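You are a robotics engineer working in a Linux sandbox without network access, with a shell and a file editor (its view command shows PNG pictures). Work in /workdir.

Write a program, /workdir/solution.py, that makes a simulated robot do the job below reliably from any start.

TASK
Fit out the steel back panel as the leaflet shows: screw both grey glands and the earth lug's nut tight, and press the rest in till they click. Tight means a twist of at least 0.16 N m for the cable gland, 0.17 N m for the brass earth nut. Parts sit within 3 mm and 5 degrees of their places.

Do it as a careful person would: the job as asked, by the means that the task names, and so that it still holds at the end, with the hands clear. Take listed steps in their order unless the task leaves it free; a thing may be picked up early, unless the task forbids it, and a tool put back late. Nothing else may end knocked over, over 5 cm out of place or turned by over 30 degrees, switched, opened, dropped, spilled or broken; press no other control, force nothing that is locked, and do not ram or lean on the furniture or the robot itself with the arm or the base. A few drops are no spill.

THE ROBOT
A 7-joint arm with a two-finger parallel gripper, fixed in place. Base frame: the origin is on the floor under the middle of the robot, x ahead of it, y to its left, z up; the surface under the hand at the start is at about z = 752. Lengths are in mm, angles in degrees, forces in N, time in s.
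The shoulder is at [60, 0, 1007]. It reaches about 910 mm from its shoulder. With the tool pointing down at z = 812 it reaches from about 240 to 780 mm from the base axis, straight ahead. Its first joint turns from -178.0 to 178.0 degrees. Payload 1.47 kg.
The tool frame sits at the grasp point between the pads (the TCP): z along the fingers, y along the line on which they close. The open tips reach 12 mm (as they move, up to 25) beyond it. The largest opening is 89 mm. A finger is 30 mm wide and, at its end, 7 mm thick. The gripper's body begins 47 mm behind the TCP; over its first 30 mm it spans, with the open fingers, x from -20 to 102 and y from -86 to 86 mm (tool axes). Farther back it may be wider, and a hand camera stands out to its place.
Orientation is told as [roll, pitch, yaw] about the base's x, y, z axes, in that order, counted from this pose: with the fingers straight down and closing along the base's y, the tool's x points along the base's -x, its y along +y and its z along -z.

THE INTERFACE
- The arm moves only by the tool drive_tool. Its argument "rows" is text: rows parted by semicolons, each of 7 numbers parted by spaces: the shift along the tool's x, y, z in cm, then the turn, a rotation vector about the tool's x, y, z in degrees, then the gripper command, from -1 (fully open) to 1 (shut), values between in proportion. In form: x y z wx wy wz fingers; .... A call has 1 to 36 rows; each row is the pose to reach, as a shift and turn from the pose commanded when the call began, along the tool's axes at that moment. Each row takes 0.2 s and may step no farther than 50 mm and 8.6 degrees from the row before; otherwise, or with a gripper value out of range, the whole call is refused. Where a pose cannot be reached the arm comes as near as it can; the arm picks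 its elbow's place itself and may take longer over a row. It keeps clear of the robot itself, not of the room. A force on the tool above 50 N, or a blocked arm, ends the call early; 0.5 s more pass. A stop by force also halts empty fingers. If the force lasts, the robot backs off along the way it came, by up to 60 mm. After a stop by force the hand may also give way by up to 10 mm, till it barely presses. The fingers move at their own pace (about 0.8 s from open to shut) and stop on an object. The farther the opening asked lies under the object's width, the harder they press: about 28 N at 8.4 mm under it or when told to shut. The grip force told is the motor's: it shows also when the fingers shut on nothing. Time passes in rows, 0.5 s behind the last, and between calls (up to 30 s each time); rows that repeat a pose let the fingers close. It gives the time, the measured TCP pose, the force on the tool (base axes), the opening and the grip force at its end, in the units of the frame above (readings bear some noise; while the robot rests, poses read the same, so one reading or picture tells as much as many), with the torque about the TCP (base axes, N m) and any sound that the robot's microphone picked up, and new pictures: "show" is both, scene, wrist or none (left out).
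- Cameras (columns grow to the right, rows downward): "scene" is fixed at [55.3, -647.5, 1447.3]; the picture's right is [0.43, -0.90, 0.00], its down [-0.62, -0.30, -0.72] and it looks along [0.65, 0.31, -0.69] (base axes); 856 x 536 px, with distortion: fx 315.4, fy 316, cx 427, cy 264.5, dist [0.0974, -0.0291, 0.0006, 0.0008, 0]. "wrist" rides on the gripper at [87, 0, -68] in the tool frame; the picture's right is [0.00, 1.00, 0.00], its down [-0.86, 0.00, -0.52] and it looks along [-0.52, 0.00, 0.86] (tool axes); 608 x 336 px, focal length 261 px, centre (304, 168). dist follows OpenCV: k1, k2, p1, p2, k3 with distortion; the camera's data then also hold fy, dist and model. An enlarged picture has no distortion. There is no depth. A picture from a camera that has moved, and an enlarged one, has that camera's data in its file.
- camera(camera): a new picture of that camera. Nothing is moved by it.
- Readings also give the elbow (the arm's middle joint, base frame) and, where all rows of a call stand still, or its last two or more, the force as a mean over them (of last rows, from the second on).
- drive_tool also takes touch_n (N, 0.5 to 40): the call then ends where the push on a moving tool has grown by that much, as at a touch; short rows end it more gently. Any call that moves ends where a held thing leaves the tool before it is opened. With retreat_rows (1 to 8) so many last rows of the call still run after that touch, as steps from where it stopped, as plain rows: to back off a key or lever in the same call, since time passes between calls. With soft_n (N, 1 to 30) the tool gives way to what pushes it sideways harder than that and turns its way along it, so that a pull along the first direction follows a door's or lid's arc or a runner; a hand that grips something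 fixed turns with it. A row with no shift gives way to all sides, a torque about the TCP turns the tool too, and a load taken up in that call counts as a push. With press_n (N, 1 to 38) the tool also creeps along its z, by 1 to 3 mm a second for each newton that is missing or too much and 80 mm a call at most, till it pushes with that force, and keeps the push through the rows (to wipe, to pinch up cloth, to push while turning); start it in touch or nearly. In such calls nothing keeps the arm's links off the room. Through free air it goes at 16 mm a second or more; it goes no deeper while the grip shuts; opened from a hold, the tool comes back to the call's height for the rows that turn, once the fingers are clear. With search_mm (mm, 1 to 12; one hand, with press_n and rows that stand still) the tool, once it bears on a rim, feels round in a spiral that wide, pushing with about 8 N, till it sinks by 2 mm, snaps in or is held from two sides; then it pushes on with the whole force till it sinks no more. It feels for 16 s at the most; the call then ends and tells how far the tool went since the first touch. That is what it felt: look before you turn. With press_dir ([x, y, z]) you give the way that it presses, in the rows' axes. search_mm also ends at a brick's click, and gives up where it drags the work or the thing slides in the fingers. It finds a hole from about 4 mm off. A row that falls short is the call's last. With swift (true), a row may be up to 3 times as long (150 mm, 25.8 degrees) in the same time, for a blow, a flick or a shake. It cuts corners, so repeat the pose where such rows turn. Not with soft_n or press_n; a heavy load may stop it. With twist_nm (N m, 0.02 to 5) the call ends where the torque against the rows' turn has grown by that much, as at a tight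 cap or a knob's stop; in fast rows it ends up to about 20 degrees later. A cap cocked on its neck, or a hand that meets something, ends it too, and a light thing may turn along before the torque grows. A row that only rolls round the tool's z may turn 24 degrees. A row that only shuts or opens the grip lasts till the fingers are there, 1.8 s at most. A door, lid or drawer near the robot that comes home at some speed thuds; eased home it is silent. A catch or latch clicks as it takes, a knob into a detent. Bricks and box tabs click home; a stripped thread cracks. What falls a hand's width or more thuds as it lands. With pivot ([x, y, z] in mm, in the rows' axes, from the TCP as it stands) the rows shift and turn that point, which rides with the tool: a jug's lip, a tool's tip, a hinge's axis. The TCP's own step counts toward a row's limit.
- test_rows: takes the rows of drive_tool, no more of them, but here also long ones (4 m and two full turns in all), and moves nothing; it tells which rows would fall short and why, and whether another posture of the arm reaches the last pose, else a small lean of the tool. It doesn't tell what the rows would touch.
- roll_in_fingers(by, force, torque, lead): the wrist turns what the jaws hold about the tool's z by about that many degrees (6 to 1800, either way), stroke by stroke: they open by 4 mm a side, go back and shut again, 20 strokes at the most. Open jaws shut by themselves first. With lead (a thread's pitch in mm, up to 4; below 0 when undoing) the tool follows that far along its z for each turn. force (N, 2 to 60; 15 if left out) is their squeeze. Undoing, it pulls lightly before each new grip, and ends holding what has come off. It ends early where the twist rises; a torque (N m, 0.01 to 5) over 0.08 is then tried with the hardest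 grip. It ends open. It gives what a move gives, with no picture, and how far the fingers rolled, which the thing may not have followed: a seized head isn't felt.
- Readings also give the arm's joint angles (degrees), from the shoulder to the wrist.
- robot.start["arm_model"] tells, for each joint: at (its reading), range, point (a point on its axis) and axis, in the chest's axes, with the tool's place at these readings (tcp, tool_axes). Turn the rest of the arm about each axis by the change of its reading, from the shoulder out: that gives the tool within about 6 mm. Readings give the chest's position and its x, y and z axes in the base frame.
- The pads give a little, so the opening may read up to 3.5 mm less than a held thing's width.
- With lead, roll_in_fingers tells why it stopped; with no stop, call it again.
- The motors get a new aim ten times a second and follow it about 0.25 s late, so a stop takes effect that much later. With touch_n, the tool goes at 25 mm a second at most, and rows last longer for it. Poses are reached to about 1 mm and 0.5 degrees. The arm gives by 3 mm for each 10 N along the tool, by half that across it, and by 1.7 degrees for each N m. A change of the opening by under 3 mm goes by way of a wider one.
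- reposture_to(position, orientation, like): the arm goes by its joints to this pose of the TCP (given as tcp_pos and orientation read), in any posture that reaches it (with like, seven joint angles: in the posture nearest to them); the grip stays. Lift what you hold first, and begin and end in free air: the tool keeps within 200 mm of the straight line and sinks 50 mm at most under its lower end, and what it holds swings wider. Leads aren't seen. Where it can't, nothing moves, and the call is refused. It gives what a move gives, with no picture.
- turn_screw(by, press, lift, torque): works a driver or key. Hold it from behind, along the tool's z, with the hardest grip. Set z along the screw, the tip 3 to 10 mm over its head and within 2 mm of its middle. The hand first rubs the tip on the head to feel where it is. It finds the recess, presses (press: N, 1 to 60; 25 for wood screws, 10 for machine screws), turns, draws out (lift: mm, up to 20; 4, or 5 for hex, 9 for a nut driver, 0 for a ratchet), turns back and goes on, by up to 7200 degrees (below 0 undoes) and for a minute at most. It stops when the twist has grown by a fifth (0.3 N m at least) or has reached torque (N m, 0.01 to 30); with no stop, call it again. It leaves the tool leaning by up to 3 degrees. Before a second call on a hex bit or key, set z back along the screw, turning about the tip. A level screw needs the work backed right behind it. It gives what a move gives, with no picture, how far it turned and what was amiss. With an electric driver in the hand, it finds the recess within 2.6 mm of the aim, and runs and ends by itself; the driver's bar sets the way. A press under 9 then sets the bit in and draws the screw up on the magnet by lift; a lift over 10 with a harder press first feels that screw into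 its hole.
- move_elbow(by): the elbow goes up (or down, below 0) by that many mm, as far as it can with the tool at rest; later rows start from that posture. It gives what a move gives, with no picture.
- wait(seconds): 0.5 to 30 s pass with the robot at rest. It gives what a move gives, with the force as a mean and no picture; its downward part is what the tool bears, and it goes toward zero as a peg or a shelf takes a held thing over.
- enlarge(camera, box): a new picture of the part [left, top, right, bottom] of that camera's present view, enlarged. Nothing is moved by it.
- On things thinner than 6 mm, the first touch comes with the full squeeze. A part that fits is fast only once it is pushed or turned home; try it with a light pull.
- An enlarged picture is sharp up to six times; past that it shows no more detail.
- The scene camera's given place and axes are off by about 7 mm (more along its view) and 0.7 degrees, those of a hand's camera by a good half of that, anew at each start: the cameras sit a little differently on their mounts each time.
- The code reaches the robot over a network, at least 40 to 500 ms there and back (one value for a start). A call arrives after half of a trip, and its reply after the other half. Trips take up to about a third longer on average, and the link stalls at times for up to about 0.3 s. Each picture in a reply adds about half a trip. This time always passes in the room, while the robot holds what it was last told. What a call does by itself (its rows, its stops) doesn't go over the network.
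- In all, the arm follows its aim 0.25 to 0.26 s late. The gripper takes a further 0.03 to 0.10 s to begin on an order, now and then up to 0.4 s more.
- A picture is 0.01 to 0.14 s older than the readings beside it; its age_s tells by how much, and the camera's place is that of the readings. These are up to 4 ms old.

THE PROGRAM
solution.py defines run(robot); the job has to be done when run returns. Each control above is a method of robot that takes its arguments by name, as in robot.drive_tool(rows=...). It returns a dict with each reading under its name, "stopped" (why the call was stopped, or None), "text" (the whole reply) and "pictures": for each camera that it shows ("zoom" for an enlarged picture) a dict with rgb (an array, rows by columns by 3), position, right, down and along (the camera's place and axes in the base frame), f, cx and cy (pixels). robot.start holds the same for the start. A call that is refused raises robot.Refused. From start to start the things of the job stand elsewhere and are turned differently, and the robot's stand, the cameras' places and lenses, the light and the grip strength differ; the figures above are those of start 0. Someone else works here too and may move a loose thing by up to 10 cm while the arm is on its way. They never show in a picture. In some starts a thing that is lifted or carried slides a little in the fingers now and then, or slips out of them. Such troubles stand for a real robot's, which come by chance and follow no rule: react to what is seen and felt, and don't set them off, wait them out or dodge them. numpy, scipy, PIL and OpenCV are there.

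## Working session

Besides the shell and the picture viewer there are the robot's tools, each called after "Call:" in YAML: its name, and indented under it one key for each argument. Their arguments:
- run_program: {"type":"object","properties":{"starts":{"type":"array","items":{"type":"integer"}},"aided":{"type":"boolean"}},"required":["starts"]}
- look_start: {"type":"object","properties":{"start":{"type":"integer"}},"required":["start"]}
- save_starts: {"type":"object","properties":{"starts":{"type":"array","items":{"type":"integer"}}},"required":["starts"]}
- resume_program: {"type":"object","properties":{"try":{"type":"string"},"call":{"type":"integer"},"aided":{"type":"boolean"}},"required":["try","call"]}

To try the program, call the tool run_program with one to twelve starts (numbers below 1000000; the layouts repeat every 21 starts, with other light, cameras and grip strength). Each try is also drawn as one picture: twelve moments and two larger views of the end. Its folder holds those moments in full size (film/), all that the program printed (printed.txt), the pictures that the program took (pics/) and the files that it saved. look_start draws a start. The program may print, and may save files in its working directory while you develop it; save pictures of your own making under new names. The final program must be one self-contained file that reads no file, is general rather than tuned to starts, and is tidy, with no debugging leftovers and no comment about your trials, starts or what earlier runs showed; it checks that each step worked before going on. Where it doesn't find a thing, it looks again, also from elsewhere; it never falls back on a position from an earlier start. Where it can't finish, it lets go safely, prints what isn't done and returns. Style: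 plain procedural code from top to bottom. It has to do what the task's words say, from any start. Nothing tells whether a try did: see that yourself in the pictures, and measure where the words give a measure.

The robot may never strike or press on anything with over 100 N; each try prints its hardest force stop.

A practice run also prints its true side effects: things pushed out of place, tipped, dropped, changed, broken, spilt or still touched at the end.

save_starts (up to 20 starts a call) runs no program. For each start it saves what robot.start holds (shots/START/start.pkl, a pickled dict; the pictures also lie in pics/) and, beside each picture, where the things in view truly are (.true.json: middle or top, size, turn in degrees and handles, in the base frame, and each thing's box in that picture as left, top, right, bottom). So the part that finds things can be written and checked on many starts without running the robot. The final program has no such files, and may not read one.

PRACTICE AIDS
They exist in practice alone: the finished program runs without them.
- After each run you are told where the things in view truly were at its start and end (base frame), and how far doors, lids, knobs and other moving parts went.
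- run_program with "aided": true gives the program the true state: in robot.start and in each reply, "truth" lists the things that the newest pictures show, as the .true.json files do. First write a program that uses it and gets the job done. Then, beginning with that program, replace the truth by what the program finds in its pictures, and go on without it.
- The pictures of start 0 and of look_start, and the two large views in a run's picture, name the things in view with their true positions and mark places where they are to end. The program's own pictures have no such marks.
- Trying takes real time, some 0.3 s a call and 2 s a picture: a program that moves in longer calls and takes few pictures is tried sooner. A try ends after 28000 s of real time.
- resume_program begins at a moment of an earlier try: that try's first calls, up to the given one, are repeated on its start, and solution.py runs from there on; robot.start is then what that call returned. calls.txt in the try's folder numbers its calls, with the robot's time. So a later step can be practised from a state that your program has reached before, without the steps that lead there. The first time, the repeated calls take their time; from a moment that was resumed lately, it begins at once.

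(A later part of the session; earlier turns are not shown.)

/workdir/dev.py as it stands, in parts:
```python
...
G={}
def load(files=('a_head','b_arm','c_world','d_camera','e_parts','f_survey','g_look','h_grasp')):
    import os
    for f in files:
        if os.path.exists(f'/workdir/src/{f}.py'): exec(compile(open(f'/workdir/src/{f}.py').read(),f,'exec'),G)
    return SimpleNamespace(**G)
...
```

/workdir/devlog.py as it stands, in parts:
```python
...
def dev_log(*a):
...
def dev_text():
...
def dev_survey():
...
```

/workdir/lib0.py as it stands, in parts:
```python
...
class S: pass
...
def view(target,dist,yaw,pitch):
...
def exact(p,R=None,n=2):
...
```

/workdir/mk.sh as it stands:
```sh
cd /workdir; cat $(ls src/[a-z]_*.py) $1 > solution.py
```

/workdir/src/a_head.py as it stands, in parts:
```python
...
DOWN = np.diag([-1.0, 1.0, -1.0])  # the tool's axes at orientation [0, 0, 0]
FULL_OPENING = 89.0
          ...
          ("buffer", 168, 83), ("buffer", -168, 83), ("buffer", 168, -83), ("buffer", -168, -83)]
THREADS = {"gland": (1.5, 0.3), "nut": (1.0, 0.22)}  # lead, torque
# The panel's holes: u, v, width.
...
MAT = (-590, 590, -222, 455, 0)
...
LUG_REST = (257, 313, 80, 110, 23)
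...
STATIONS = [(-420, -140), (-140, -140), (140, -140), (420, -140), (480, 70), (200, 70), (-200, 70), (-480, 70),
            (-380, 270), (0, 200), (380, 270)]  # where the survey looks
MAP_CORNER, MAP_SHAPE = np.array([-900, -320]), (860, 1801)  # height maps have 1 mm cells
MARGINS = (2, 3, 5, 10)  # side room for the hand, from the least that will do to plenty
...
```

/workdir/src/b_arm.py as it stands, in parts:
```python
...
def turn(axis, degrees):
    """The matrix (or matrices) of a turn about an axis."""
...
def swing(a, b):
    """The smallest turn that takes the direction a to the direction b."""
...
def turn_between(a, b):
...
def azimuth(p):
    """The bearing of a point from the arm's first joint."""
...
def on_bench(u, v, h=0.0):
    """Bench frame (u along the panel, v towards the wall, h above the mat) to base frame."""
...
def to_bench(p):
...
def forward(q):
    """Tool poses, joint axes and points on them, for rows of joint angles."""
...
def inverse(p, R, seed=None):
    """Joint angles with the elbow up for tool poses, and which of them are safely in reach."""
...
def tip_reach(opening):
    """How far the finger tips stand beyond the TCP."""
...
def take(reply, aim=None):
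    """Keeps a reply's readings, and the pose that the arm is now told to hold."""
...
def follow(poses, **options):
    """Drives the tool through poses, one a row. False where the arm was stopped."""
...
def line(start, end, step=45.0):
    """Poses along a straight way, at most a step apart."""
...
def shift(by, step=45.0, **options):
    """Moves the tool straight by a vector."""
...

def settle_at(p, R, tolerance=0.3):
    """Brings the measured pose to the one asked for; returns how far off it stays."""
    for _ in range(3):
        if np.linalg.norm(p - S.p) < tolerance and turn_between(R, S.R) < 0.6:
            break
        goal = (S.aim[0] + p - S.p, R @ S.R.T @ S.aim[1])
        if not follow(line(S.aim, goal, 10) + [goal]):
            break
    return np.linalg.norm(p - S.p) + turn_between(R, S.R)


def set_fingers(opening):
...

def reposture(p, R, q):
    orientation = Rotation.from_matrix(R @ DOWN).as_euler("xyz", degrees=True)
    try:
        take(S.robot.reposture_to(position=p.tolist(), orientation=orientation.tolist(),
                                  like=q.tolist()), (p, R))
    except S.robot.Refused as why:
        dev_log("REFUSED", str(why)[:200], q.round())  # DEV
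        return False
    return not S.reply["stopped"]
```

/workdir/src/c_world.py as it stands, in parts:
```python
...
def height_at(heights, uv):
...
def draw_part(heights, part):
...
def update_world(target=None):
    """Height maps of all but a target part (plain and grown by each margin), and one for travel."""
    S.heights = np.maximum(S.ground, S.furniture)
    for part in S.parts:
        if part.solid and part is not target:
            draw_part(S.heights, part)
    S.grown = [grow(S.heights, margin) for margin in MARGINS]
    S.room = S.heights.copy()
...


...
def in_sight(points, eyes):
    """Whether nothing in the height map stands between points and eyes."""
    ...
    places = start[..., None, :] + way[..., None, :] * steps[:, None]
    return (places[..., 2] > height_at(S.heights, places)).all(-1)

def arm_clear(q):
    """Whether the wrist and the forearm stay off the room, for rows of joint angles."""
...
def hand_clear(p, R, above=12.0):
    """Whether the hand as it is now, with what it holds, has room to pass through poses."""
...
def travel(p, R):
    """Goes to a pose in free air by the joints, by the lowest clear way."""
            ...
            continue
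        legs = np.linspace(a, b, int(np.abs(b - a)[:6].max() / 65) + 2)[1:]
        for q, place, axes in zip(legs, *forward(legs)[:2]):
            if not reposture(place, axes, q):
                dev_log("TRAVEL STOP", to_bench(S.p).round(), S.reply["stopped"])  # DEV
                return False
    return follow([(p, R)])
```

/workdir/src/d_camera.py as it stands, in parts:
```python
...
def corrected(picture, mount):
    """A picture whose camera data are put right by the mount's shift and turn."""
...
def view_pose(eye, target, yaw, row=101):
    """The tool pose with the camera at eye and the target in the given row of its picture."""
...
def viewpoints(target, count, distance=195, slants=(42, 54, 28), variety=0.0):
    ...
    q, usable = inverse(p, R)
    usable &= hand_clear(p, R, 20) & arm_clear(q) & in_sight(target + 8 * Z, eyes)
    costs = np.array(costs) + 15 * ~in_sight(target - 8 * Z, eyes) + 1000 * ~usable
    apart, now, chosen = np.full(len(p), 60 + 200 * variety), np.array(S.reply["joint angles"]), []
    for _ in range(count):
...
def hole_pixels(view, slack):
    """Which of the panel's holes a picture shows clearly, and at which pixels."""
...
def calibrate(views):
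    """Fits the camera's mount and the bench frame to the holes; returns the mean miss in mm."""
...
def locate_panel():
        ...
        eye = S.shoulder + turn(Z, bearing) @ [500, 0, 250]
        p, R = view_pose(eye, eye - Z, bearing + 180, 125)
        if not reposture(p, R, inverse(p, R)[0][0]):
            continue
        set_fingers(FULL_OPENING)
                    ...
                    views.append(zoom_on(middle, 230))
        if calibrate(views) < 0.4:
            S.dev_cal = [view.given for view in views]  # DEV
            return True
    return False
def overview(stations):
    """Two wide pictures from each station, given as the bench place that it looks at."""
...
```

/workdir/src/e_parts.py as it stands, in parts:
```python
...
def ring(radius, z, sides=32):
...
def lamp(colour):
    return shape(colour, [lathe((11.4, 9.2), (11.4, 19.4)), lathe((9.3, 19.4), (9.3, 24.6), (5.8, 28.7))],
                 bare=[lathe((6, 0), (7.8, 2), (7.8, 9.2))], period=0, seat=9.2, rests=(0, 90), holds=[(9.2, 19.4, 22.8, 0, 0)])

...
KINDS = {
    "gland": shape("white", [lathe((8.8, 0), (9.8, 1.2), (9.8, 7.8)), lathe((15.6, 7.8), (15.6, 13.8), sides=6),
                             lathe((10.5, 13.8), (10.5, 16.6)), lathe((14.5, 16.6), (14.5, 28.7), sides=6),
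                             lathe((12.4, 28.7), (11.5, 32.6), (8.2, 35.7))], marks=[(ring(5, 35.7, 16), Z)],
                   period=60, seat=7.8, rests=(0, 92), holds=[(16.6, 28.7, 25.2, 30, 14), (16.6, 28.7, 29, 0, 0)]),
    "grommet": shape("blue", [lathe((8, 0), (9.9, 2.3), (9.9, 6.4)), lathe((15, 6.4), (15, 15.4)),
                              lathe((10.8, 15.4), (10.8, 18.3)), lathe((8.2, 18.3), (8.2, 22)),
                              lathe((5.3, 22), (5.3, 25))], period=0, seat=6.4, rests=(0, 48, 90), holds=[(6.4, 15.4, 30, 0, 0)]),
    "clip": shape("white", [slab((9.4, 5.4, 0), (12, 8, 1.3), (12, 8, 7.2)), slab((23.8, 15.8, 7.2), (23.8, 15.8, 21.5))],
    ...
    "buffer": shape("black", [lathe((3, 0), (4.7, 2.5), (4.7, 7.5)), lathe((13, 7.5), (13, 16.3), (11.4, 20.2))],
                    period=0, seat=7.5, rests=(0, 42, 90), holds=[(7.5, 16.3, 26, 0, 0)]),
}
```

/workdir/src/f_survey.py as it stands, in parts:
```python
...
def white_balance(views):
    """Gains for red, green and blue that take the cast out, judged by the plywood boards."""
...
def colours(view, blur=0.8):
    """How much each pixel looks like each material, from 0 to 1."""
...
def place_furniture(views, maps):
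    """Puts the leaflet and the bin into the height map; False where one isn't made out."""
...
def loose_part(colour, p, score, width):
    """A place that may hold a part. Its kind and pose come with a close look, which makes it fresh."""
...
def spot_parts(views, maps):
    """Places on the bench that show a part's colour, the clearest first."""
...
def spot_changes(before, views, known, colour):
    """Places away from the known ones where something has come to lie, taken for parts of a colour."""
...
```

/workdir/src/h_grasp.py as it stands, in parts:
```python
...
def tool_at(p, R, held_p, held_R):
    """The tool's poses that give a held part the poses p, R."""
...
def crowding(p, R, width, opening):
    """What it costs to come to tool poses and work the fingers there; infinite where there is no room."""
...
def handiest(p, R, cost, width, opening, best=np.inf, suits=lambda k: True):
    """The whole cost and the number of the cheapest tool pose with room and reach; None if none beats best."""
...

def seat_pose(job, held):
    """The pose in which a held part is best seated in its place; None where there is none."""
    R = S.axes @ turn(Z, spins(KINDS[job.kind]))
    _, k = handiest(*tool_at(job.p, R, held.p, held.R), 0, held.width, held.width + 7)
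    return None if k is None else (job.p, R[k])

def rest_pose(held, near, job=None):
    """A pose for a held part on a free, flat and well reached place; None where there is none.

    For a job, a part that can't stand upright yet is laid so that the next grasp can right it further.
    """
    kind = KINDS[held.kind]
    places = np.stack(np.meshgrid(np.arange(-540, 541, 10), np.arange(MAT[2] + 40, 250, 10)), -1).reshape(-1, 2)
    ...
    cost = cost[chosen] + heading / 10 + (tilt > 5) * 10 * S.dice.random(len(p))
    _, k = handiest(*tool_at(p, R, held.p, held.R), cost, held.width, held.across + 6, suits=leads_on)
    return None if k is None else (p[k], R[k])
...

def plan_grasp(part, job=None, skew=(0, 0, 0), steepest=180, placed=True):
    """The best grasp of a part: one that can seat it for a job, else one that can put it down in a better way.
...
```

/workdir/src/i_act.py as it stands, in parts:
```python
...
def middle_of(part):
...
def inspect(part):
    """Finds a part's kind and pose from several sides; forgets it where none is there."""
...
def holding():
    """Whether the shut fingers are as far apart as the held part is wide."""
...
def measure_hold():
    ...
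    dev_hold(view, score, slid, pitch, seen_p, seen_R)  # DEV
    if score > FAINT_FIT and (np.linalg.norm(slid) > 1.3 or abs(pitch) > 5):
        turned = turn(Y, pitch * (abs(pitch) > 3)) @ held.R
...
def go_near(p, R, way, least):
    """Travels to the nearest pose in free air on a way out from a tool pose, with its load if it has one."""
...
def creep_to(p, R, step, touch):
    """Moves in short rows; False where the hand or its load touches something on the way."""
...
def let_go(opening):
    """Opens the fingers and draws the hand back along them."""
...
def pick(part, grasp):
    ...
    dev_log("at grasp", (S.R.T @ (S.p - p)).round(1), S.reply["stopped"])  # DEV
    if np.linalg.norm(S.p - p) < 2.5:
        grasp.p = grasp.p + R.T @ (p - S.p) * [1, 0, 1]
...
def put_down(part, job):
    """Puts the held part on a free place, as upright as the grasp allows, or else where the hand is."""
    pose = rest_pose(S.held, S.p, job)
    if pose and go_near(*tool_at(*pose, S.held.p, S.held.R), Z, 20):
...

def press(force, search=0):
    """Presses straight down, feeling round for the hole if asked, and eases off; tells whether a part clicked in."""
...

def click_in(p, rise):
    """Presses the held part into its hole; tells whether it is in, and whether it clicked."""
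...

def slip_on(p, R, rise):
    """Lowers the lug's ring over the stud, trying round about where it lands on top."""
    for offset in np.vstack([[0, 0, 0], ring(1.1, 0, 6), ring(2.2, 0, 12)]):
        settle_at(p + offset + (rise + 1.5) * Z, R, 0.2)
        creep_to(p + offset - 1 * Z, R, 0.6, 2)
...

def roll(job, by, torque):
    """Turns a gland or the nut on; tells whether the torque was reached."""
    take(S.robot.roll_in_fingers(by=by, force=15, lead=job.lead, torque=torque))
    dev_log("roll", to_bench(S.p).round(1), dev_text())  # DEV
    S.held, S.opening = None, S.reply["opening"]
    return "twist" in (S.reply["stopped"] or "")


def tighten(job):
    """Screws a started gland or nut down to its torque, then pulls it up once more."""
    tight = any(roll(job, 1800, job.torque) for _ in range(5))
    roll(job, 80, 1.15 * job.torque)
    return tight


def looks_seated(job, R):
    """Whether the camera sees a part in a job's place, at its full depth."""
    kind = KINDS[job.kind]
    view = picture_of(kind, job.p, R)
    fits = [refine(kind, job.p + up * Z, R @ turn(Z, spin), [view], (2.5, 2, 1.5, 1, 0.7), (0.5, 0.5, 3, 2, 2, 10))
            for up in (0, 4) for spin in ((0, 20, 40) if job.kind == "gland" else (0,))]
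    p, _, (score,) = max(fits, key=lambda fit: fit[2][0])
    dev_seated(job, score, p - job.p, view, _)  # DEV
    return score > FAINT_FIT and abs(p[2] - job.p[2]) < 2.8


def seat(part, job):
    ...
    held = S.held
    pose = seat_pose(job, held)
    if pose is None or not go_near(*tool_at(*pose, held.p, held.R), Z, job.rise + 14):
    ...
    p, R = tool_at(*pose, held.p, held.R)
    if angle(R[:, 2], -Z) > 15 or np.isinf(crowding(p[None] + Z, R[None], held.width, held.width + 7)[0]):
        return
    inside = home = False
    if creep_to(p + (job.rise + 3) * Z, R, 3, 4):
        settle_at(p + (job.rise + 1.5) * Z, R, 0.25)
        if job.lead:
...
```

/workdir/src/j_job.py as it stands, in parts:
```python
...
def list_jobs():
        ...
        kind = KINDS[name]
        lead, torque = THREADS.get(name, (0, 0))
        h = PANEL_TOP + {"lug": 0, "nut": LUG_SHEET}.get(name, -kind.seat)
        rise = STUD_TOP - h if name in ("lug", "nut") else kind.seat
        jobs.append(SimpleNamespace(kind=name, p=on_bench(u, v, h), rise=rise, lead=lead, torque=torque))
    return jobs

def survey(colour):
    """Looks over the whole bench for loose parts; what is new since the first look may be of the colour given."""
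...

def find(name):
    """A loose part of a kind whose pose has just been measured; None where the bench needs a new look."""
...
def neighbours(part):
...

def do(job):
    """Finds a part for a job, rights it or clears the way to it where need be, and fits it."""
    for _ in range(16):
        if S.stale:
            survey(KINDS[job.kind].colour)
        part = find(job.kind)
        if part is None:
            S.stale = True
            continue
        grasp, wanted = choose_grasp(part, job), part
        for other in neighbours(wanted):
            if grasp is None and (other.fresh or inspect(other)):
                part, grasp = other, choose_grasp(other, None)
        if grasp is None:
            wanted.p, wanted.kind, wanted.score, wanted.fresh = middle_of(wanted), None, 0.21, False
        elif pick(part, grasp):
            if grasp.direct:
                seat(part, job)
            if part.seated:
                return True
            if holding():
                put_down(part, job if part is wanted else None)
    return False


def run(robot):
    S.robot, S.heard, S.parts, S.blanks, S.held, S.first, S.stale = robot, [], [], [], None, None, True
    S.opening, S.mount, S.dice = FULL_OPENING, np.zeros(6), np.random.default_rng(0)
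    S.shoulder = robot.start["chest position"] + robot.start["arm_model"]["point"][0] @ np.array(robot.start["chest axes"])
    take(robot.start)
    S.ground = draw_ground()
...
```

```bash
cd /workdir && cp -r src src_v019 && python3 - <<'EOF'
import re
def sub(f, a, b, n=1):
    p=f'src/{f}.py'; s=open(p).read(); assert s.count(a)==n,(f,a,s.count(a)); open(p,'w').write(s.replace(a,b))

# settle
sub('b_arm','''def settle_at(p, R, tolerance=0.3):
    """Brings the measured pose to the one asked for; returns how far off it stays."""
    for _ in range(3):
        if np.linalg.norm(p - S.p) < tolerance and turn_between(R, S.R) < 0.6:
            break
        goal = (S.aim[0] + p - S.p, R @ S.R.T @ S.aim[1])
        if not follow(line(S.aim, goal, 10) + [goal]):
            break
    return np.linalg.norm(p - S.p) + turn_between(R, S.R)
''','''def settle_at(p, R):
    """Brings the measured pose to the one asked for, as near as the joints allow."""
    for tolerance in (0.4, 0.5, 0.6, 0.7, 0.8):
        if np.linalg.norm(p - S.p) < tolerance and turn_between(R, S.R) < 0.6:
            break
        goal = (S.aim[0] + 0.7 * (p - S.p), R @ S.R.T @ S.aim[1])
        if not follow(line(S.aim, goal, 10) + [goal]):
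            break
''')
sub('i_act','settle_at(p + offset + (rise + 1.5) * Z, R, 0.2)','settle_at(p + offset + (rise + 1.5) * Z, R)')
sub('i_act','settle_at(p + (job.rise + 1.5) * Z, R, 0.25)','settle_at(p + (job.rise + 1.5) * Z, R)')

# reposture with a fallback
sub('b_arm','''def reposture(p, R, q):
    orientation = Rotation.from_matrix(R @ DOWN).as_euler("xyz", degrees=True)
    try:
        take(S.robot.reposture_to(position=p.tolist(), orientation=orientation.tolist(),
                                  like=q.tolist()), (p, R))
    except S.robot.Refused as why:
        dev_log("REFUSED", str(why)[:200], q.round())  # DEV
        return False
    return not S.reply["stopped"]
''','''def reposture(q):
    """Goes to a posture by the joints; where the robot plans no such move, by rows along the same way."""
    places, axes = forward(np.linspace(S.reply["joint angles"], q, 25))[:2]
    orientation = Rotation.from_matrix(axes[-1] @ DOWN).as_euler("xyz", degrees=True)
    try:
        reply = S.robot.reposture_to(position=places[-1].tolist(), orientation=orientation.tolist(), like=q.tolist())
    except S.robot.Refused:
        dev_log("REFUSED", np.round(S.reply["joint angles"]), q.round())  # DEV
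        poses = [S.aim, *zip(places[1:], axes[1:])]
        return follow([pose for ends in zip(poses, poses[1:]) for pose in line(*ends, 30)])
    return not take(reply, (places[-1], axes[-1]))["stopped"]
''')
sub('c_world','''        legs = np.linspace(a, b, int(np.abs(b - a)[:6].max() / 65) + 2)[1:]
        for q, place, axes in zip(legs, *forward(legs)[:2]):
            if not reposture(place, axes, q):
                dev_log("TRAVEL STOP", to_bench(S.p).round(), S.reply["stopped"])  # DEV
                return False
    return follow([(p, R)])''','''        for q in np.linspace(a, b, int(np.abs(b - a)[:6].max() / 65) + 2)[1:]:
            if not reposture(q):
                dev_log("TRAVEL STOP", to_bench(S.p).round(), S.reply["stopped"])  # DEV
                return False
    return np.linalg.norm(S.p - p) < 15 and turn_between(S.R, R) < 5 and follow([(p, R)])''')
sub('d_camera','''        p, R = view_pose(eye, eye - Z, bearing + 180, 125)
        if not reposture(p, R, inverse(p, R)[0][0]):
            continue''','''        if not reposture(inverse(*view_pose(eye, eye - Z, bearing + 180, 125))[0][0]):
            continue''')
sub('d_camera','''        if calibrate(views) < 0.4:
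            S.dev_cal = [view.given for view in views]  # DEV
''','''        dev_cal(views)  # DEV
        if calibrate(views) < 0.4:
''')

# sight map without the posts
sub('c_world','''    """Height maps of all but a target part (plain and grown by each margin), and one for travel."""
    S.heights = np.maximum(S.ground, S.furniture)
    for part in S.parts:
        if part.solid and part is not target:
            draw_part(S.heights, part)
''','''    """Height maps of all but a target part (what is known exactly, all, and that grown), and one for travel."""
    others = [part for part in S.parts if part.solid and part is not target]
    S.exact = np.maximum(S.ground, S.furniture)
    for part in others:
        if part.kind:
            draw_part(S.exact, part)
    S.heights = S.exact.copy()
    for part in others:
        if not part.kind:
            draw_part(S.heights, part)
''')
sub('c_world','height_at(S.heights, places)).all(-1)','height_at(S.exact, places)).all(-1)')
sub('d_camera','''    usable &= hand_clear(p, R, 20) & arm_clear(q) & in_sight(target + 8 * Z, eyes)
    costs = np.array(costs) + 15 * ~in_sight(target - 8 * Z, eyes) + 1000 * ~usable
''','''    usable &= hand_clear(p, R, 20) & arm_clear(q)
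    costs += 15.0 * ~in_sight(target - 8 * Z, eyes) + 100 * ~in_sight(target + 8 * Z, eyes) + 1000 * ~usable
''')
sub('d_camera','costs += 15.0','costs = np.array(costs) + 15')

# resting upside down
s=open('src/e_parts.py').read()
s=s.replace('rests=(0, 90)','rests=(0, 90, 180)').replace('rests=(0, 92)','rests=(0, 92, 180)').replace('rests=(0, 48, 90)','rests=(0, 48, 90, 180)').replace('rests=(0, 42, 90)','rests=(0, 42, 90, 180)')
open('src/e_parts.py','w').write(s)
sub('h_grasp','steepest=180','steepest=np.inf')

# tolerance for the hold as it really is
sub('h_grasp','handiest(*tool_at(job.p, R, held.p, held.R), 0,','handiest(*tool_at(job.p + spare * Z, R, held.p, held.R), 0,')
sub('h_grasp','''def seat_pose(job, held):
    """The pose in which a held part is best seated in its place; None where there is none."""''','''def seat_pose(job, held, spare=0):
    """The pose in which a held part is best seated, if need be to within spare mm; None where there is none."""''')
sub('h_grasp','def rest_pose(held, near, job=None):','def rest_pose(held, near, job=None, spare=0):')
sub('h_grasp','''grasp can right it further.
    """''','''grasp can right it further.
    The hand has to be able to bring it to within spare mm over that place.
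    """''')
sub('h_grasp','handiest(*tool_at(p, R, held.p, held.R), cost, held.width, held.across + 6, suits=leads_on)','handiest(*tool_at(p + spare * Z, R, held.p, held.R), cost, held.width, held.across + 6, suits=leads_on)')
sub('i_act','pose = rest_pose(S.held, S.p, job)','pose = rest_pose(S.held, S.p, job, 1) or rest_pose(S.held, S.p, job, 4)')
sub('i_act','pose = seat_pose(job, held)','pose = seat_pose(job, held, 2)')
sub('i_act','crowding(p[None] + Z, R[None]','crowding(p[None] + 2 * Z, R[None]')
sub('i_act','np.linalg.norm(slid) > 1.3','np.linalg.norm(slid) > 2')
sub('i_act','np.linalg.norm(S.p - p) < 2.5:','np.linalg.norm(S.p - p) < 3.2:')

s=open('src/i_act.py').read()
a=s.index('def press(force'); b=s.index('def slip_on')
s=s[:a]+'''def drag_nearer(part):
    """Draws a part that lies flat but out of reach towards the robot, under the shut finger tips."""
    update_world(part)
    set_fingers(0)
    points = part.p + KINDS[part.kind].points @ part.R.T
    top = np.r_[middle_of(part)[:2], points[:, 2].max()]
    ways = np.vstack([ring(length, 0, 24) for length in (25, 50, 75, 100)])
    places = to_bench(points + ways[:, None, None] * np.linspace(0.2, 1, 9)[:, None, None])
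    free = (places[..., 2] > height_at(S.grown[2], places) - 2) & (places[..., 1] > MAT[2] + 10)
    ways = sorted(ways[free.all((1, 2))], key=lambda way: np.linalg.norm(top + way - S.shoulder))
    part.fresh = False
    for way, lean in product(ways[:4], (25, 35, 45, 55)):
        R = turn(Z, azimuth(top) + 180) @ turn(Y, lean) @ DOWN
        p = top - R @ [-15, 0, tip_reach(0)]
        ends, axes = np.array([p, p + way]), np.array([R, R])
        if (inverse(ends, axes)[1] & hand_clear(ends + 3 * Z, axes, 0) | False).all() and go_near(p, R, Z, 15):
            creep_to(p - Z, R, 1, 2)
            follow(line(S.aim, (S.aim[0] + way, S.aim[1]), 4), press_n=4, press_dir=(S.R.T @ -Z).tolist())
            dev_log("dragged", lean, (way @ S.axes).round(), (S.p - p - way).round(1), S.reply["ft_force"], dev_text())  # DEV
            S.aim = (S.p, S.R)
            shift(30 * Z, 6)
            part.p = part.p + way
            return


def press(force, search=0):
    """Presses straight down, feeling round for the hole if asked, and eases off."""
    follow([S.aim] * 5, press_n=force, press_dir=(S.R.T @ -Z).tolist(), **({"search_mm": search} if search else {}))
    dev_log("press", force, search, S.reply["ft_force"], dev_text())  # DEV
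    S.aim = (S.p, S.R)
    for _ in range(3):
        push = np.array(S.reply["ft_force"])
        if push[2] > 4:
            follow([(S.aim[0] + push * [0.1, 0.1, 0.15], S.aim[1])] * 2)
            dev_log("eased", S.reply["ft_force"], dev_text())  # DEV


def clicked():
    """Whether the last sound was that of a catch taking."""
    return S.heard[-1:] == ["snap"]


def click_in(p, rise):
    """Presses the held part into its hole; tells whether it is in, clicked or not."""
    inside = False
    for force, search, then in ((12, 3, False), (12, 6, False), (20, 1, True)):
        if inside == then and holding() and not clicked() and S.p[2] > p[2] - 2.5:
            press(force, search)
            inside = S.p[2] - p[2] < rise - 1.2
            dev_log("depth", (S.p - p).round(1))  # DEV
    return inside or clicked()


def poke(job):
    """Presses a part that stands in its hole home with the shut finger tips."""
    set_fingers(0)
    p = job.p + (KINDS[job.kind].points[:, 2].max() + tip_reach(0)) * Z
    R = swing(S.R[:, 2], -Z) @ S.R
    if creep_to(p + (job.rise + 3) * Z, R, 4, 4):
        creep_to(p, R, 1, 3)
    for force in (22, 34):
        if S.p[2] - p[2] < job.rise - 1 and not clicked():
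            press(force)
    let_go(0)


'''+s[b:]
a=s.index('def roll(job'); b=s.index('def looks_seated')
s=s[:a]+'''def roll(job, by, torque):
    """Turns a gland or the nut; tells how far the fingers went and whether the torque was reached."""
    take(S.robot.roll_in_fingers(by=by, force=15, lead=np.sign(by) * job.lead, torque=torque))
    dev_log("roll", to_bench(S.p).round(1), dev_text())  # DEV
    S.held, S.opening = None, S.reply["opening"]
    return abs(S.reply["fingers rolled"]), "twist" in (S.reply["stopped"] or "")


def tighten(job):
    """Screws a started gland or nut down and pulls it up; False, with the thread undone, where it jams early."""
    rolled = 0
    for _ in range(5):
        more, tight = roll(job, 1800, job.torque)
        rolled += more
        if tight or rolled > job.turns + 900:
            break
    if rolled > 0.7 * job.turns:
        roll(job, 80, 1.15 * job.torque)
        return True
    for _ in range(2):
        roll(job, -min(rolled / 2 + 180, 1000), 0.5)
    return False


'''+s[b:]
a=s.index('    inside = home = False')
s=s[:a]+'''    S.heard, inside = [], False
    if creep_to(p + (job.rise + 3) * Z, R, 3, 4):
        settle_at(p + (job.rise + 1.5) * Z, R)
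        inside = (start_thread if job.lead else slip_on if job.kind == "lug" else click_in)(p, R, job.rise)
    if not inside:
        shift((job.rise + 14) * Z, 5)
        return
    home = not job.lead or tighten(job)
    let_go(held.across + 7 if job.lead else held.width + 7)
    if not job.lead and job.kind != "lug":
        if not clicked():
            poke(job)
        home = clicked()
    part.p, part.R = pose
    S.parts.append(part)
    part.seated = home and (looks_seated(job, pose[1]) or inspect(part) and np.linalg.norm(part.p - job.p) < 2.5)
    dev_log("DONE" if part.seated else "NOT DONE", job.kind, S.heard)  # DEV
'''
s=s.replace('def click_in(p, rise)','def click_in(p, R, rise)').replace(' | False).all()',').all()')
open('src/i_act.py','w').write(s)
sub('a_head','THREADS = {"gland": (1.5, 0.3), "nut": (1.0, 0.22)}  # lead, torque','THREADS = {"gland": (1.5, 0.3, 1050), "nut": (1.0, 0.22, 2130)}  # lead, torque, degrees till it bears')
sub('j_job','lead, torque = THREADS.get(name, (0, 0))','lead, torque, turns = THREADS.get(name, (0, 0, 0))')
sub('j_job','lead=lead, torque=torque))','lead=lead, torque=torque, turns=turns))')
EOF
grep -n "fingers rolled" -r lib0.py e1.py runs/01[0-3]*/printed.txt | head -3
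```

```text
runs/010_start0/printed.txt:7:roll 102.5 [413.2, 88.2, 806.3] [-0.1, -0.2, 39.7] [0.4, 0.6, 0.5] [0.01, -0.04, -0.02] 38.1 0.0 ['fingers rolled: 1040.0', 'strokes: 7']
runs/010_start0/printed.txt:20:fingers rolled: 1040.0
runs/010_start0/printed.txt:23:roll 125.1 [412.6, 87.4, 806.5] [0.1, 0.4, -127.2] [0.0, 0.0, -0.2] [0.02, -0.05, 0.02] 38.1 0.1 ['fingers rolled: 41.0', 'strokes: 2', 'stopped: the twist at the wrist rose to the torque asked for']
```

```bash
cd /workdir && python3 - <<'EOF'
def sub(f, a, b, n=1):
    p=f'src/{f}.py'; s=open(p).read(); assert s.count(a)==n,(f,a,s.count(a)); open(p,'w').write(s.replace(a,b))
s=open('src/j_job.py').read()
a=s.index('def survey'); b=s.index('def find(')
s=s[:a]+'''def survey(colour, offset):
    """Looks over the whole bench for loose parts; what is new since the first look may be of the colour given."""
    set_fingers(FULL_OPENING)
    views = overview(np.add(STATIONS, offset))
    S.balance = white_balance(views)
    maps = [colours(view) for view in views]
    if S.first is None:
        place_furniture(views, maps)
    u0, u1, v0, v1, h = LUG_REST
    spots = spot_parts(views, maps) + [loose_part("sleeve", on_bench((u0 + u1) / 2, (v0 + v1) / 2, h + 4), 0.5, 40)]
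    S.parts = [part for part in S.parts if part.seated]
    if S.first is None:
        S.first = (views, [deepcopy(spot) for spot in spots if spot.solid])
    else:
        spots += spot_changes(S.first[0], views, S.first[1] + S.parts + [spot for spot in spots if spot.solid], colour)
    for spot in spots:
        blanks = sum(spot.colour == blank.colour and np.linalg.norm(spot.p - middle_of(blank)) < 12 for blank in S.blanks)
        if blanks:
            spot.score, spot.solid = min(spot.score, 0.3) * (blanks < 2 or spot.score > 0.8), False
    S.parts += spots
    S.stale = False
    update_world()
    dev_survey()  # DEV


'''+s[b:]
a=s.index('def do(job)'); b=s.index('def run(')
s=s[:a]+'''def do(job):
    """Finds a part for a job, rights it or clears the way to it where need be, and fits it."""
    offsets, stuck = list(SURVEY_OFFSETS), 0
    for _ in range(20):
        if S.stale and offsets:
            survey(KINDS[job.kind].colour, offsets.pop(0))
        if S.stale or stuck > 4:
            break
        part = find(job.kind)
        if part is None:
            S.stale = True
            continue
        grasp, wanted = choose_grasp(part, job), part
        for other in neighbours(wanted) if stuck or in_reach(wanted) else ():
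            if grasp is None and (other.fresh or inspect(other)):
                part, grasp = other, choose_grasp(other, None)
        if grasp is None:
            stuck += 1
            drag_nearer(wanted)
        elif pick(part, grasp):
            if grasp.direct:
                seat(part, job)
            if part.seated:
                return True
            if holding():
                put_down(part, job if part is wanted else None)
    return False


'''+s[b:]
s=s.replace(' if stuck or in_reach(wanted) else ():',':')
open('src/j_job.py','w').write(s)
sub('a_head','''MAP_CORNER,''','''SURVEY_OFFSETS = [(0, 0), (0, 0), (70, -40), (0, 0), (-70, 40), (0, 0)]  # for the looks of one step
MAP_CORNER,''')
s=open('devlog.py').read()
s+='''
def dev_cal(views):
    keep = (S.mount, S.origin, S.axes)
    miss = calibrate(views); seen = [len(hole_pixels(corrected(v.given, S.mount), 5)) for v in views]
    dev_log("cal", round(miss, 3), seen, S.mount.round(2), S.origin.round(1))
    if miss > 0.3: pickle.dump(([v.given for v in views], keep), open(f"cal_{S.reply['clock']:.0f}.pkl", "wb"))
    S.mount, S.origin, S.axes = keep
'''
open('devlog.py','w').write(s)
EOF
cat > x_jobs.py <<'EOF'
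def dev_jobs(jobs):
    x = S.origin[:2].round(-1).tolist()
    if x == [420, 300]: return [j for j in jobs if j.kind == "grille"]
    if x == [570, 200] or x == [580, 200]: return [j for j in jobs if j.kind == "buffer"]
    if x == [430, -100] or x == [420, -100]: return [j for j in jobs if j.kind == "buffer"]
    if x == [530, 50] or x == [520, 50]: return [j for j in jobs if j.kind in ("grommet", "red lamp")]
    return [j for j in jobs if j.kind in ("grommet",)] + jobs[:1]
EOF
sh mk.sh "devlog.py x_jobs.py"; python3 lint.py
```

```text
shadow on_bench {'u'}
shadow take {'line'}
shadow draw_ground {'u'}
shadow map_places {'u'}
shadow viewpoints {'roll'}
shadow hole_pixels {'u'}
shadow locate_panel {'u'}
shadow overview {'u'}
shadow white_balance {'u'}
shadow find_front_edge {'u'}
shadow inspect {'u'}
shadow list_jobs {'u'}
unused {'_zoom', 'os'}
```

Call:
run_program:
  starts: [14,9,3,4,18]
  aided: true

```text
start 14: the program ran to its end; ended at 845 s after 470 calls; force stops 0; side effects: none; picture: runs/021_start14/film.png
truly, at the start (base frame, mm): earth lug middle [520.0, 17.0, 767.0], turned -90.0 degrees; rubber buffer middle [601.0, 616.0, 750.0], turned -138.0 degrees; rubber buffer middle [242.0, 512.0, 750.0], turned 138.0 degrees; rubber buffer middle [260.0, 398.0, 750.0], turned 59.0 degrees; rubber buffer middle [259.0, 596.0, 750.0], turned 153.0 degrees; stepped grommet middle [590.0, 510.0, 752.0], turned 127.0 degrees; stepped grommet middle [395.0, 559.0, 761.0], turned -90.0 degrees; stepped grommet middle [580.0, 443.0, 752.0], turned 16.0 degrees; cable clip middle [264.0, -78.0, 751.0], turned -165.0 degrees; cable clip middle [240.0, 217.0, 751.0], turned -36.0 degrees; cable clip middle [375.0, -118.0, 751.0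], turned 65.0 degrees; green signal lamp middle [621.0, 6.0, 754.0], turned -10.0 degrees; red signal lamp middle [588.0, 142.0, 754.0], turned -11.0 degrees; cable gland middle [583.0, 323.0, 753.0], turned -97.0 degrees; cable gland middle [562.0, 228.0, 758.0], turned 68.0 degrees; brass earth nut middle [505.0, 81.0, 755.0], turned 176.0 degrees
truly, at the end (base frame, mm): earth lug middle [520.0, 17.0, 767.0], turned -90.0 degrees; rubber buffer middle [601.0, 616.0, 750.0], turned -138.0 degrees; rubber buffer middle [242.0, 512.0, 750.0], turned 138.0 degrees; rubber buffer middle [260.0, 398.0, 750.0], turned 59.0 degrees; rubber buffer middle [259.0, 596.0, 750.0], turned 153.0 degrees; stepped grommet middle [590.0, 510.0, 752.0], turned 127.0 degrees; stepped grommet middle [395.0, 559.0, 761.0], turned -90.0 degrees; stepped grommet middle [580.0, 443.0, 752.0], turned 16.0 degrees; cable clip middle [264.0, -78.0, 751.0], turned -165.0 degrees; cable clip middle [240.0, 217.0, 751.0], turned -36.0 degrees; cable clip middle [375.0, -118.0, 751.0], turned 65.0 degrees; green signal lamp middle [621.0, 6.0, 754.0], turned -10.0 degrees; red signal lamp middle [588.0, 142.0, 754.0], turned -11.0 degrees; cable gland middle [583.0, 323.0, 753.0], turned -97.0 degrees; cable gland middle [562.0, 228.0, 758.0], turned 68.0 degrees; brass earth nut middle [505.0, 81.0, 755.0], turned 176.0 degrees
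Not done: grille

start 9: the program ran to its end; ended at 1545 s after 835 calls; force stops 0; side effects: none; picture: runs/021_start9/film.png
truly, at the start (base frame, mm): earth lug middle [670.0, -83.0, 767.0], turned -90.0 degrees; rubber buffer middle [709.0, 427.0, 751.0], turned 17.0 degrees; rubber buffer middle [659.0, 526.0, 753.0], turned 139.0 degrees; rubber buffer middle [735.0, 264.0, 751.0], turned -59.0 degrees; rubber buffer middle [435.0, 350.0, 750.0], turned -74.0 degrees; stepped grommet middle [424.0, 570.0, 752.0], turned 9.0 degrees; stepped grommet middle [449.0, 642.0, 752.0], turned -171.0 degrees; stepped grommet middle [436.0, 248.0, 752.0], turned -94.0 degrees; cable clip middle [720.0, -32.0, 751.0], turned -175.0 degrees; cable clip middle [484.0, -21.0, 751.0], turned 0.0 degrees; cable clip middle [439.0, -53.0, 752.0], turned 130.0 degrees; vent grille middle [798.0, 445.0, 748.0], turned -133.0 degrees; green signal lamp middle [382.0, -124.0, 754.0], turned -72.0 degrees; red signal lamp middle [395.0, -189.0, 754.0], turned 26.0 degrees; cable gland middle [407.0, 142.0, 758.0], turned 23.0 degrees; cable gland middle [401.0, 75.0, 758.0], turned 142.0 degrees
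truly, at the end (base frame, mm): rubber buffer middle [492.0, 32.0, 773.0], turned -38.0 degrees; rubber buffer middle [483.0, -338.0, 751.0], turned -95.0 degrees; stepped grommet middle [424.0, 570.0, 752.0], turned 9.0 degrees; stepped grommet middle [449.0, 642.0, 752.0], turned -171.0 degrees; stepped grommet middle [436.0, 248.0, 752.0], turned -94.0 degrees; cable clip middle [484.0, -21.0, 751.0], turned 0.0 degrees; cable clip middle [439.0, -53.0, 752.0], turned 130.0 degrees; green signal lamp middle [382.0, -124.0, 754.0], turned -72.0 degrees; red signal lamp middle [395.0, -189.0, 754.0], turned 26.0 degrees; cable gland middle [407.0, 142.0, 758.0], turned 23.0 degrees; cable gland middle [401.0, 75.0, 758.0], turned 142.0 degrees
Not done: buffer

start 3: the program ran to its end; ended at 474 s after 295 calls; force stops 0; side effects: none; picture: runs/021_start3/film.png
truly, at the start (base frame, mm): earth lug middle [519.0, -390.0, 767.0], turned -89.0 degrees; rubber buffer middle [253.0, 13.0, 750.0], turned 119.0 degrees; rubber buffer middle [297.0, 353.0, 750.0], turned -133.0 degrees; rubber buffer middle [574.0, 350.0, 750.0], turned -7.0 degrees; rubber buffer middle [578.0, 109.0, 750.0], turned 85.0 degrees; stepped grommet middle [274.0, -62.0, 752.0], turned -74.0 degrees; stepped grommet middle [486.0, 354.0, 752.0], turned -145.0 degrees; stepped grommet middle [252.0, 142.0, 752.0], turned 70.0 degrees; cable clip middle [252.0, -236.0, 751.0], turned 170.0 degrees; cable clip middle [643.0, -397.0, 751.0], turned -139.0 degrees; cable clip middle [266.0, -133.0, 751.0], turned 157.0 degrees; vent grille middle [621.0, 214.0, 748.0], turned 99.0 degrees; green signal lamp middle [540.0, -320.0, 759.0], turned -79.0 degrees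; red signal lamp middle [588.0, -517.0, 754.0], turned -78.0 degrees; cable gland middle [248.0, -447.0, 758.0], turned 54.0 degrees; cable gland middle [445.0, -544.0, 753.0], turned 18.0 degrees
truly, at the end (base frame, mm): rubber buffer middle [508.0, -268.0, 773.0], turned 66.0 degrees; rubber buffer middle [342.0, 68.0, 773.0], turned -168.0 degrees; rubber buffer middle [342.0, -268.0, 773.0], turned -93.0 degrees; rubber buffer middle [508.0, 68.0, 773.0], turned 147.0 degrees; stepped grommet middle [274.0, -62.0, 752.0], turned -74.0 degrees; stepped grommet middle [486.0, 354.0, 752.0], turned -145.0 degrees; stepped grommet middle [252.0, 142.0, 752.0], turned 70.0 degrees; cable clip middle [252.0, -236.0, 751.0], turned 170.0 degrees; cable clip middle [643.0, -397.0, 751.0], turned -139.0 degrees; cable clip middle [266.0, -133.0, 751.0], turned 157.0 degrees; vent grille middle [621.0, 214.0, 748.0], turned 99.0 degrees; green signal lamp middle [540.0, -320.0, 759.0], turned -79.0 degrees; cable gland middle [248.0, -447.0, 758.0], turned 54.0 degrees; brass earth nut middle [274.0, -384.0, 750.0], turned 131.0 degrees; panel leaflet middle [743.0, -94.0, 873.0], turned -86.0 degrees
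The panel is fitted out.

start 4: the program ran to its end; ended at 484 s after 307 calls; force stops 0; side effects: none; picture: runs/021_start4/film.png
truly, at the start (base frame, mm): earth lug middle [620.0, -233.0, 767.0], turned -90.0 degrees; rubber buffer middle [353.0, 86.0, 750.0], turned 169.0 degrees; rubber buffer middle [343.0, 207.0, 750.0], turned -72.0 degrees; rubber buffer middle [369.0, 497.0, 750.0], turned 110.0 degrees; rubber buffer middle [530.0, 488.0, 750.0], turned -94.0 degrees; stepped grommet middle [574.0, 503.0, 752.0], turned 180.0 degrees; stepped grommet middle [341.0, 277.0, 752.0], turned 124.0 degrees; stepped grommet middle [607.0, 382.0, 755.0], turned 123.0 degrees; cable clip middle [374.0, -326.0, 748.0], turned 128.0 degrees; cable clip middle [381.0, -188.0, 751.0], turned 135.0 degrees; cable clip middle [474.0, -385.0, 751.0], turned 61.0 degrees; vent grille middle [751.0, 322.0, 748.0], turned 67.0 degrees; green signal lamp middle [708.0, -303.0, 754.0], turned -66.0 degrees; red signal lamp middle [355.0, 44.0, 754.0], turned -122.0 degrees; cable gland middle [672.0, 7.0, 758.0], turned 16.0 degrees; cable gland middle [588.0, -385.0, 753.0], turned -9.0 degrees
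truly, at the end (base frame, mm): earth lug middle [620.0, -233.0, 767.0], turned -90.0 degrees; rubber buffer middle [353.0, 86.0, 750.0], turned 169.0 degrees; rubber buffer middle [343.0, 207.0, 750.0], turned -72.0 degrees; rubber buffer middle [369.0, 497.0, 750.0], turned 110.0 degrees; rubber buffer middle [530.0, 488.0, 750.0], turned -94.0 degrees; stepped grommet middle [463.0, 115.0, 776.0], turned -138.0 degrees; stepped grommet middle [463.0, 165.0, 776.0], turned 133.0 degrees; stepped grommet middle [463.0, 65.0, 776.0], turned 132.0 degrees; cable clip middle [374.0, -326.0, 748.0], turned 128.0 degrees; cable clip middle [381.0, -188.0, 751.0], turned 135.0 degrees; cable clip middle [474.0, -385.0, 751.0], turned 61.0 degrees; vent grille middle [751.0, 322.0, 748.0], turned 67.0 degrees; green signal lamp middle [708.0, -303.0, 754.0], turned -66.0 degrees; red signal lamp middle [587.0, -45.0, 775.0], turned -52.0 degrees; cable gland middle [672.0, 7.0, 758.0], turned 16.0 degrees; cable gland middle [588.0, -385.0, 753.0], turned -9.0 degrees
The panel is fitted out.

start 18: the program ran to its end; ended at 673 s after 320 calls; force stops 0; side effects: none; picture: runs/021_start18/film.png
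truly, at the start (base frame, mm): earth lug middle [620.0, -133.0, 767.0], turned -90.0 degrees; rubber buffer middle [347.0, 439.0, 750.0], turned 64.0 degrees; rubber buffer middle [608.0, 587.0, 750.0], turned 145.0 degrees; rubber buffer middle [497.0, 416.0, 758.0], turned 36.0 degrees; rubber buffer middle [703.0, 507.0, 750.0], turned -131.0 degrees; stepped grommet middle [356.0, 353.0, 752.0], turned -154.0 degrees; stepped grommet middle [473.0, 612.0, 752.0], turned 106.0 degrees; stepped grommet middle [346.0, 218.0, 752.0], turned -153.0 degrees; cable clip middle [471.0, -351.0, 751.0], turned 39.0 degrees; cable clip middle [686.0, -261.0, 751.0], turned -79.0 degrees; cable clip middle [436.0, -285.0, 751.0], turned 27.0 degrees; vent grille middle [610.0, 485.0, 757.0], turned -90.0 degrees; green signal lamp middle [530.0, -300.0, 754.0], turned 94.0 degrees; red signal lamp middle [677.0, -102.0, 751.0], turned -90.0 degrees; cable gland middle [640.0, -302.0, 758.0], turned 94.0 degrees; cable gland middle [690.0, 137.0, 758.0], turned -47.0 degrees
truly, at the end (base frame, mm): earth lug middle [620.0, -133.0, 767.0], turned -90.0 degrees; rubber buffer middle [347.0, 439.0, 750.0], turned 64.0 degrees; rubber buffer middle [608.0, 587.0, 750.0], turned 145.0 degrees; rubber buffer middle [497.0, 416.0, 758.0], turned 36.0 degrees; rubber buffer middle [703.0, 507.0, 750.0], turned -131.0 degrees; stepped grommet middle [463.0, 215.0, 776.0], turned -146.0 degrees; stepped grommet middle [463.0, 165.0, 776.0], turned 63.0 degrees; stepped grommet middle [463.0, 265.0, 776.0], turned -133.0 degrees; cable clip middle [471.0, -351.0, 751.0], turned 39.0 degrees; cable clip middle [436.0, -285.0, 751.0], turned 27.0 degrees; vent grille middle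 [610.0, 485.0, 757.0], turned -90.0 degrees; green signal lamp middle [530.0, -300.0, 754.0], turned 94.0 degrees; red signal lamp middle [677.0, -102.0, 751.0], turned -90.0 degrees; cable gland middle [640.0, -302.0, 758.0], turned 94.0 degrees; cable gland middle [463.0, 38.0, 780.0], turned -120.0 degrees; brass earth nut middle [710.0, -144.0, 749.0], turned -39.0 degrees
The panel is fitted out.
```

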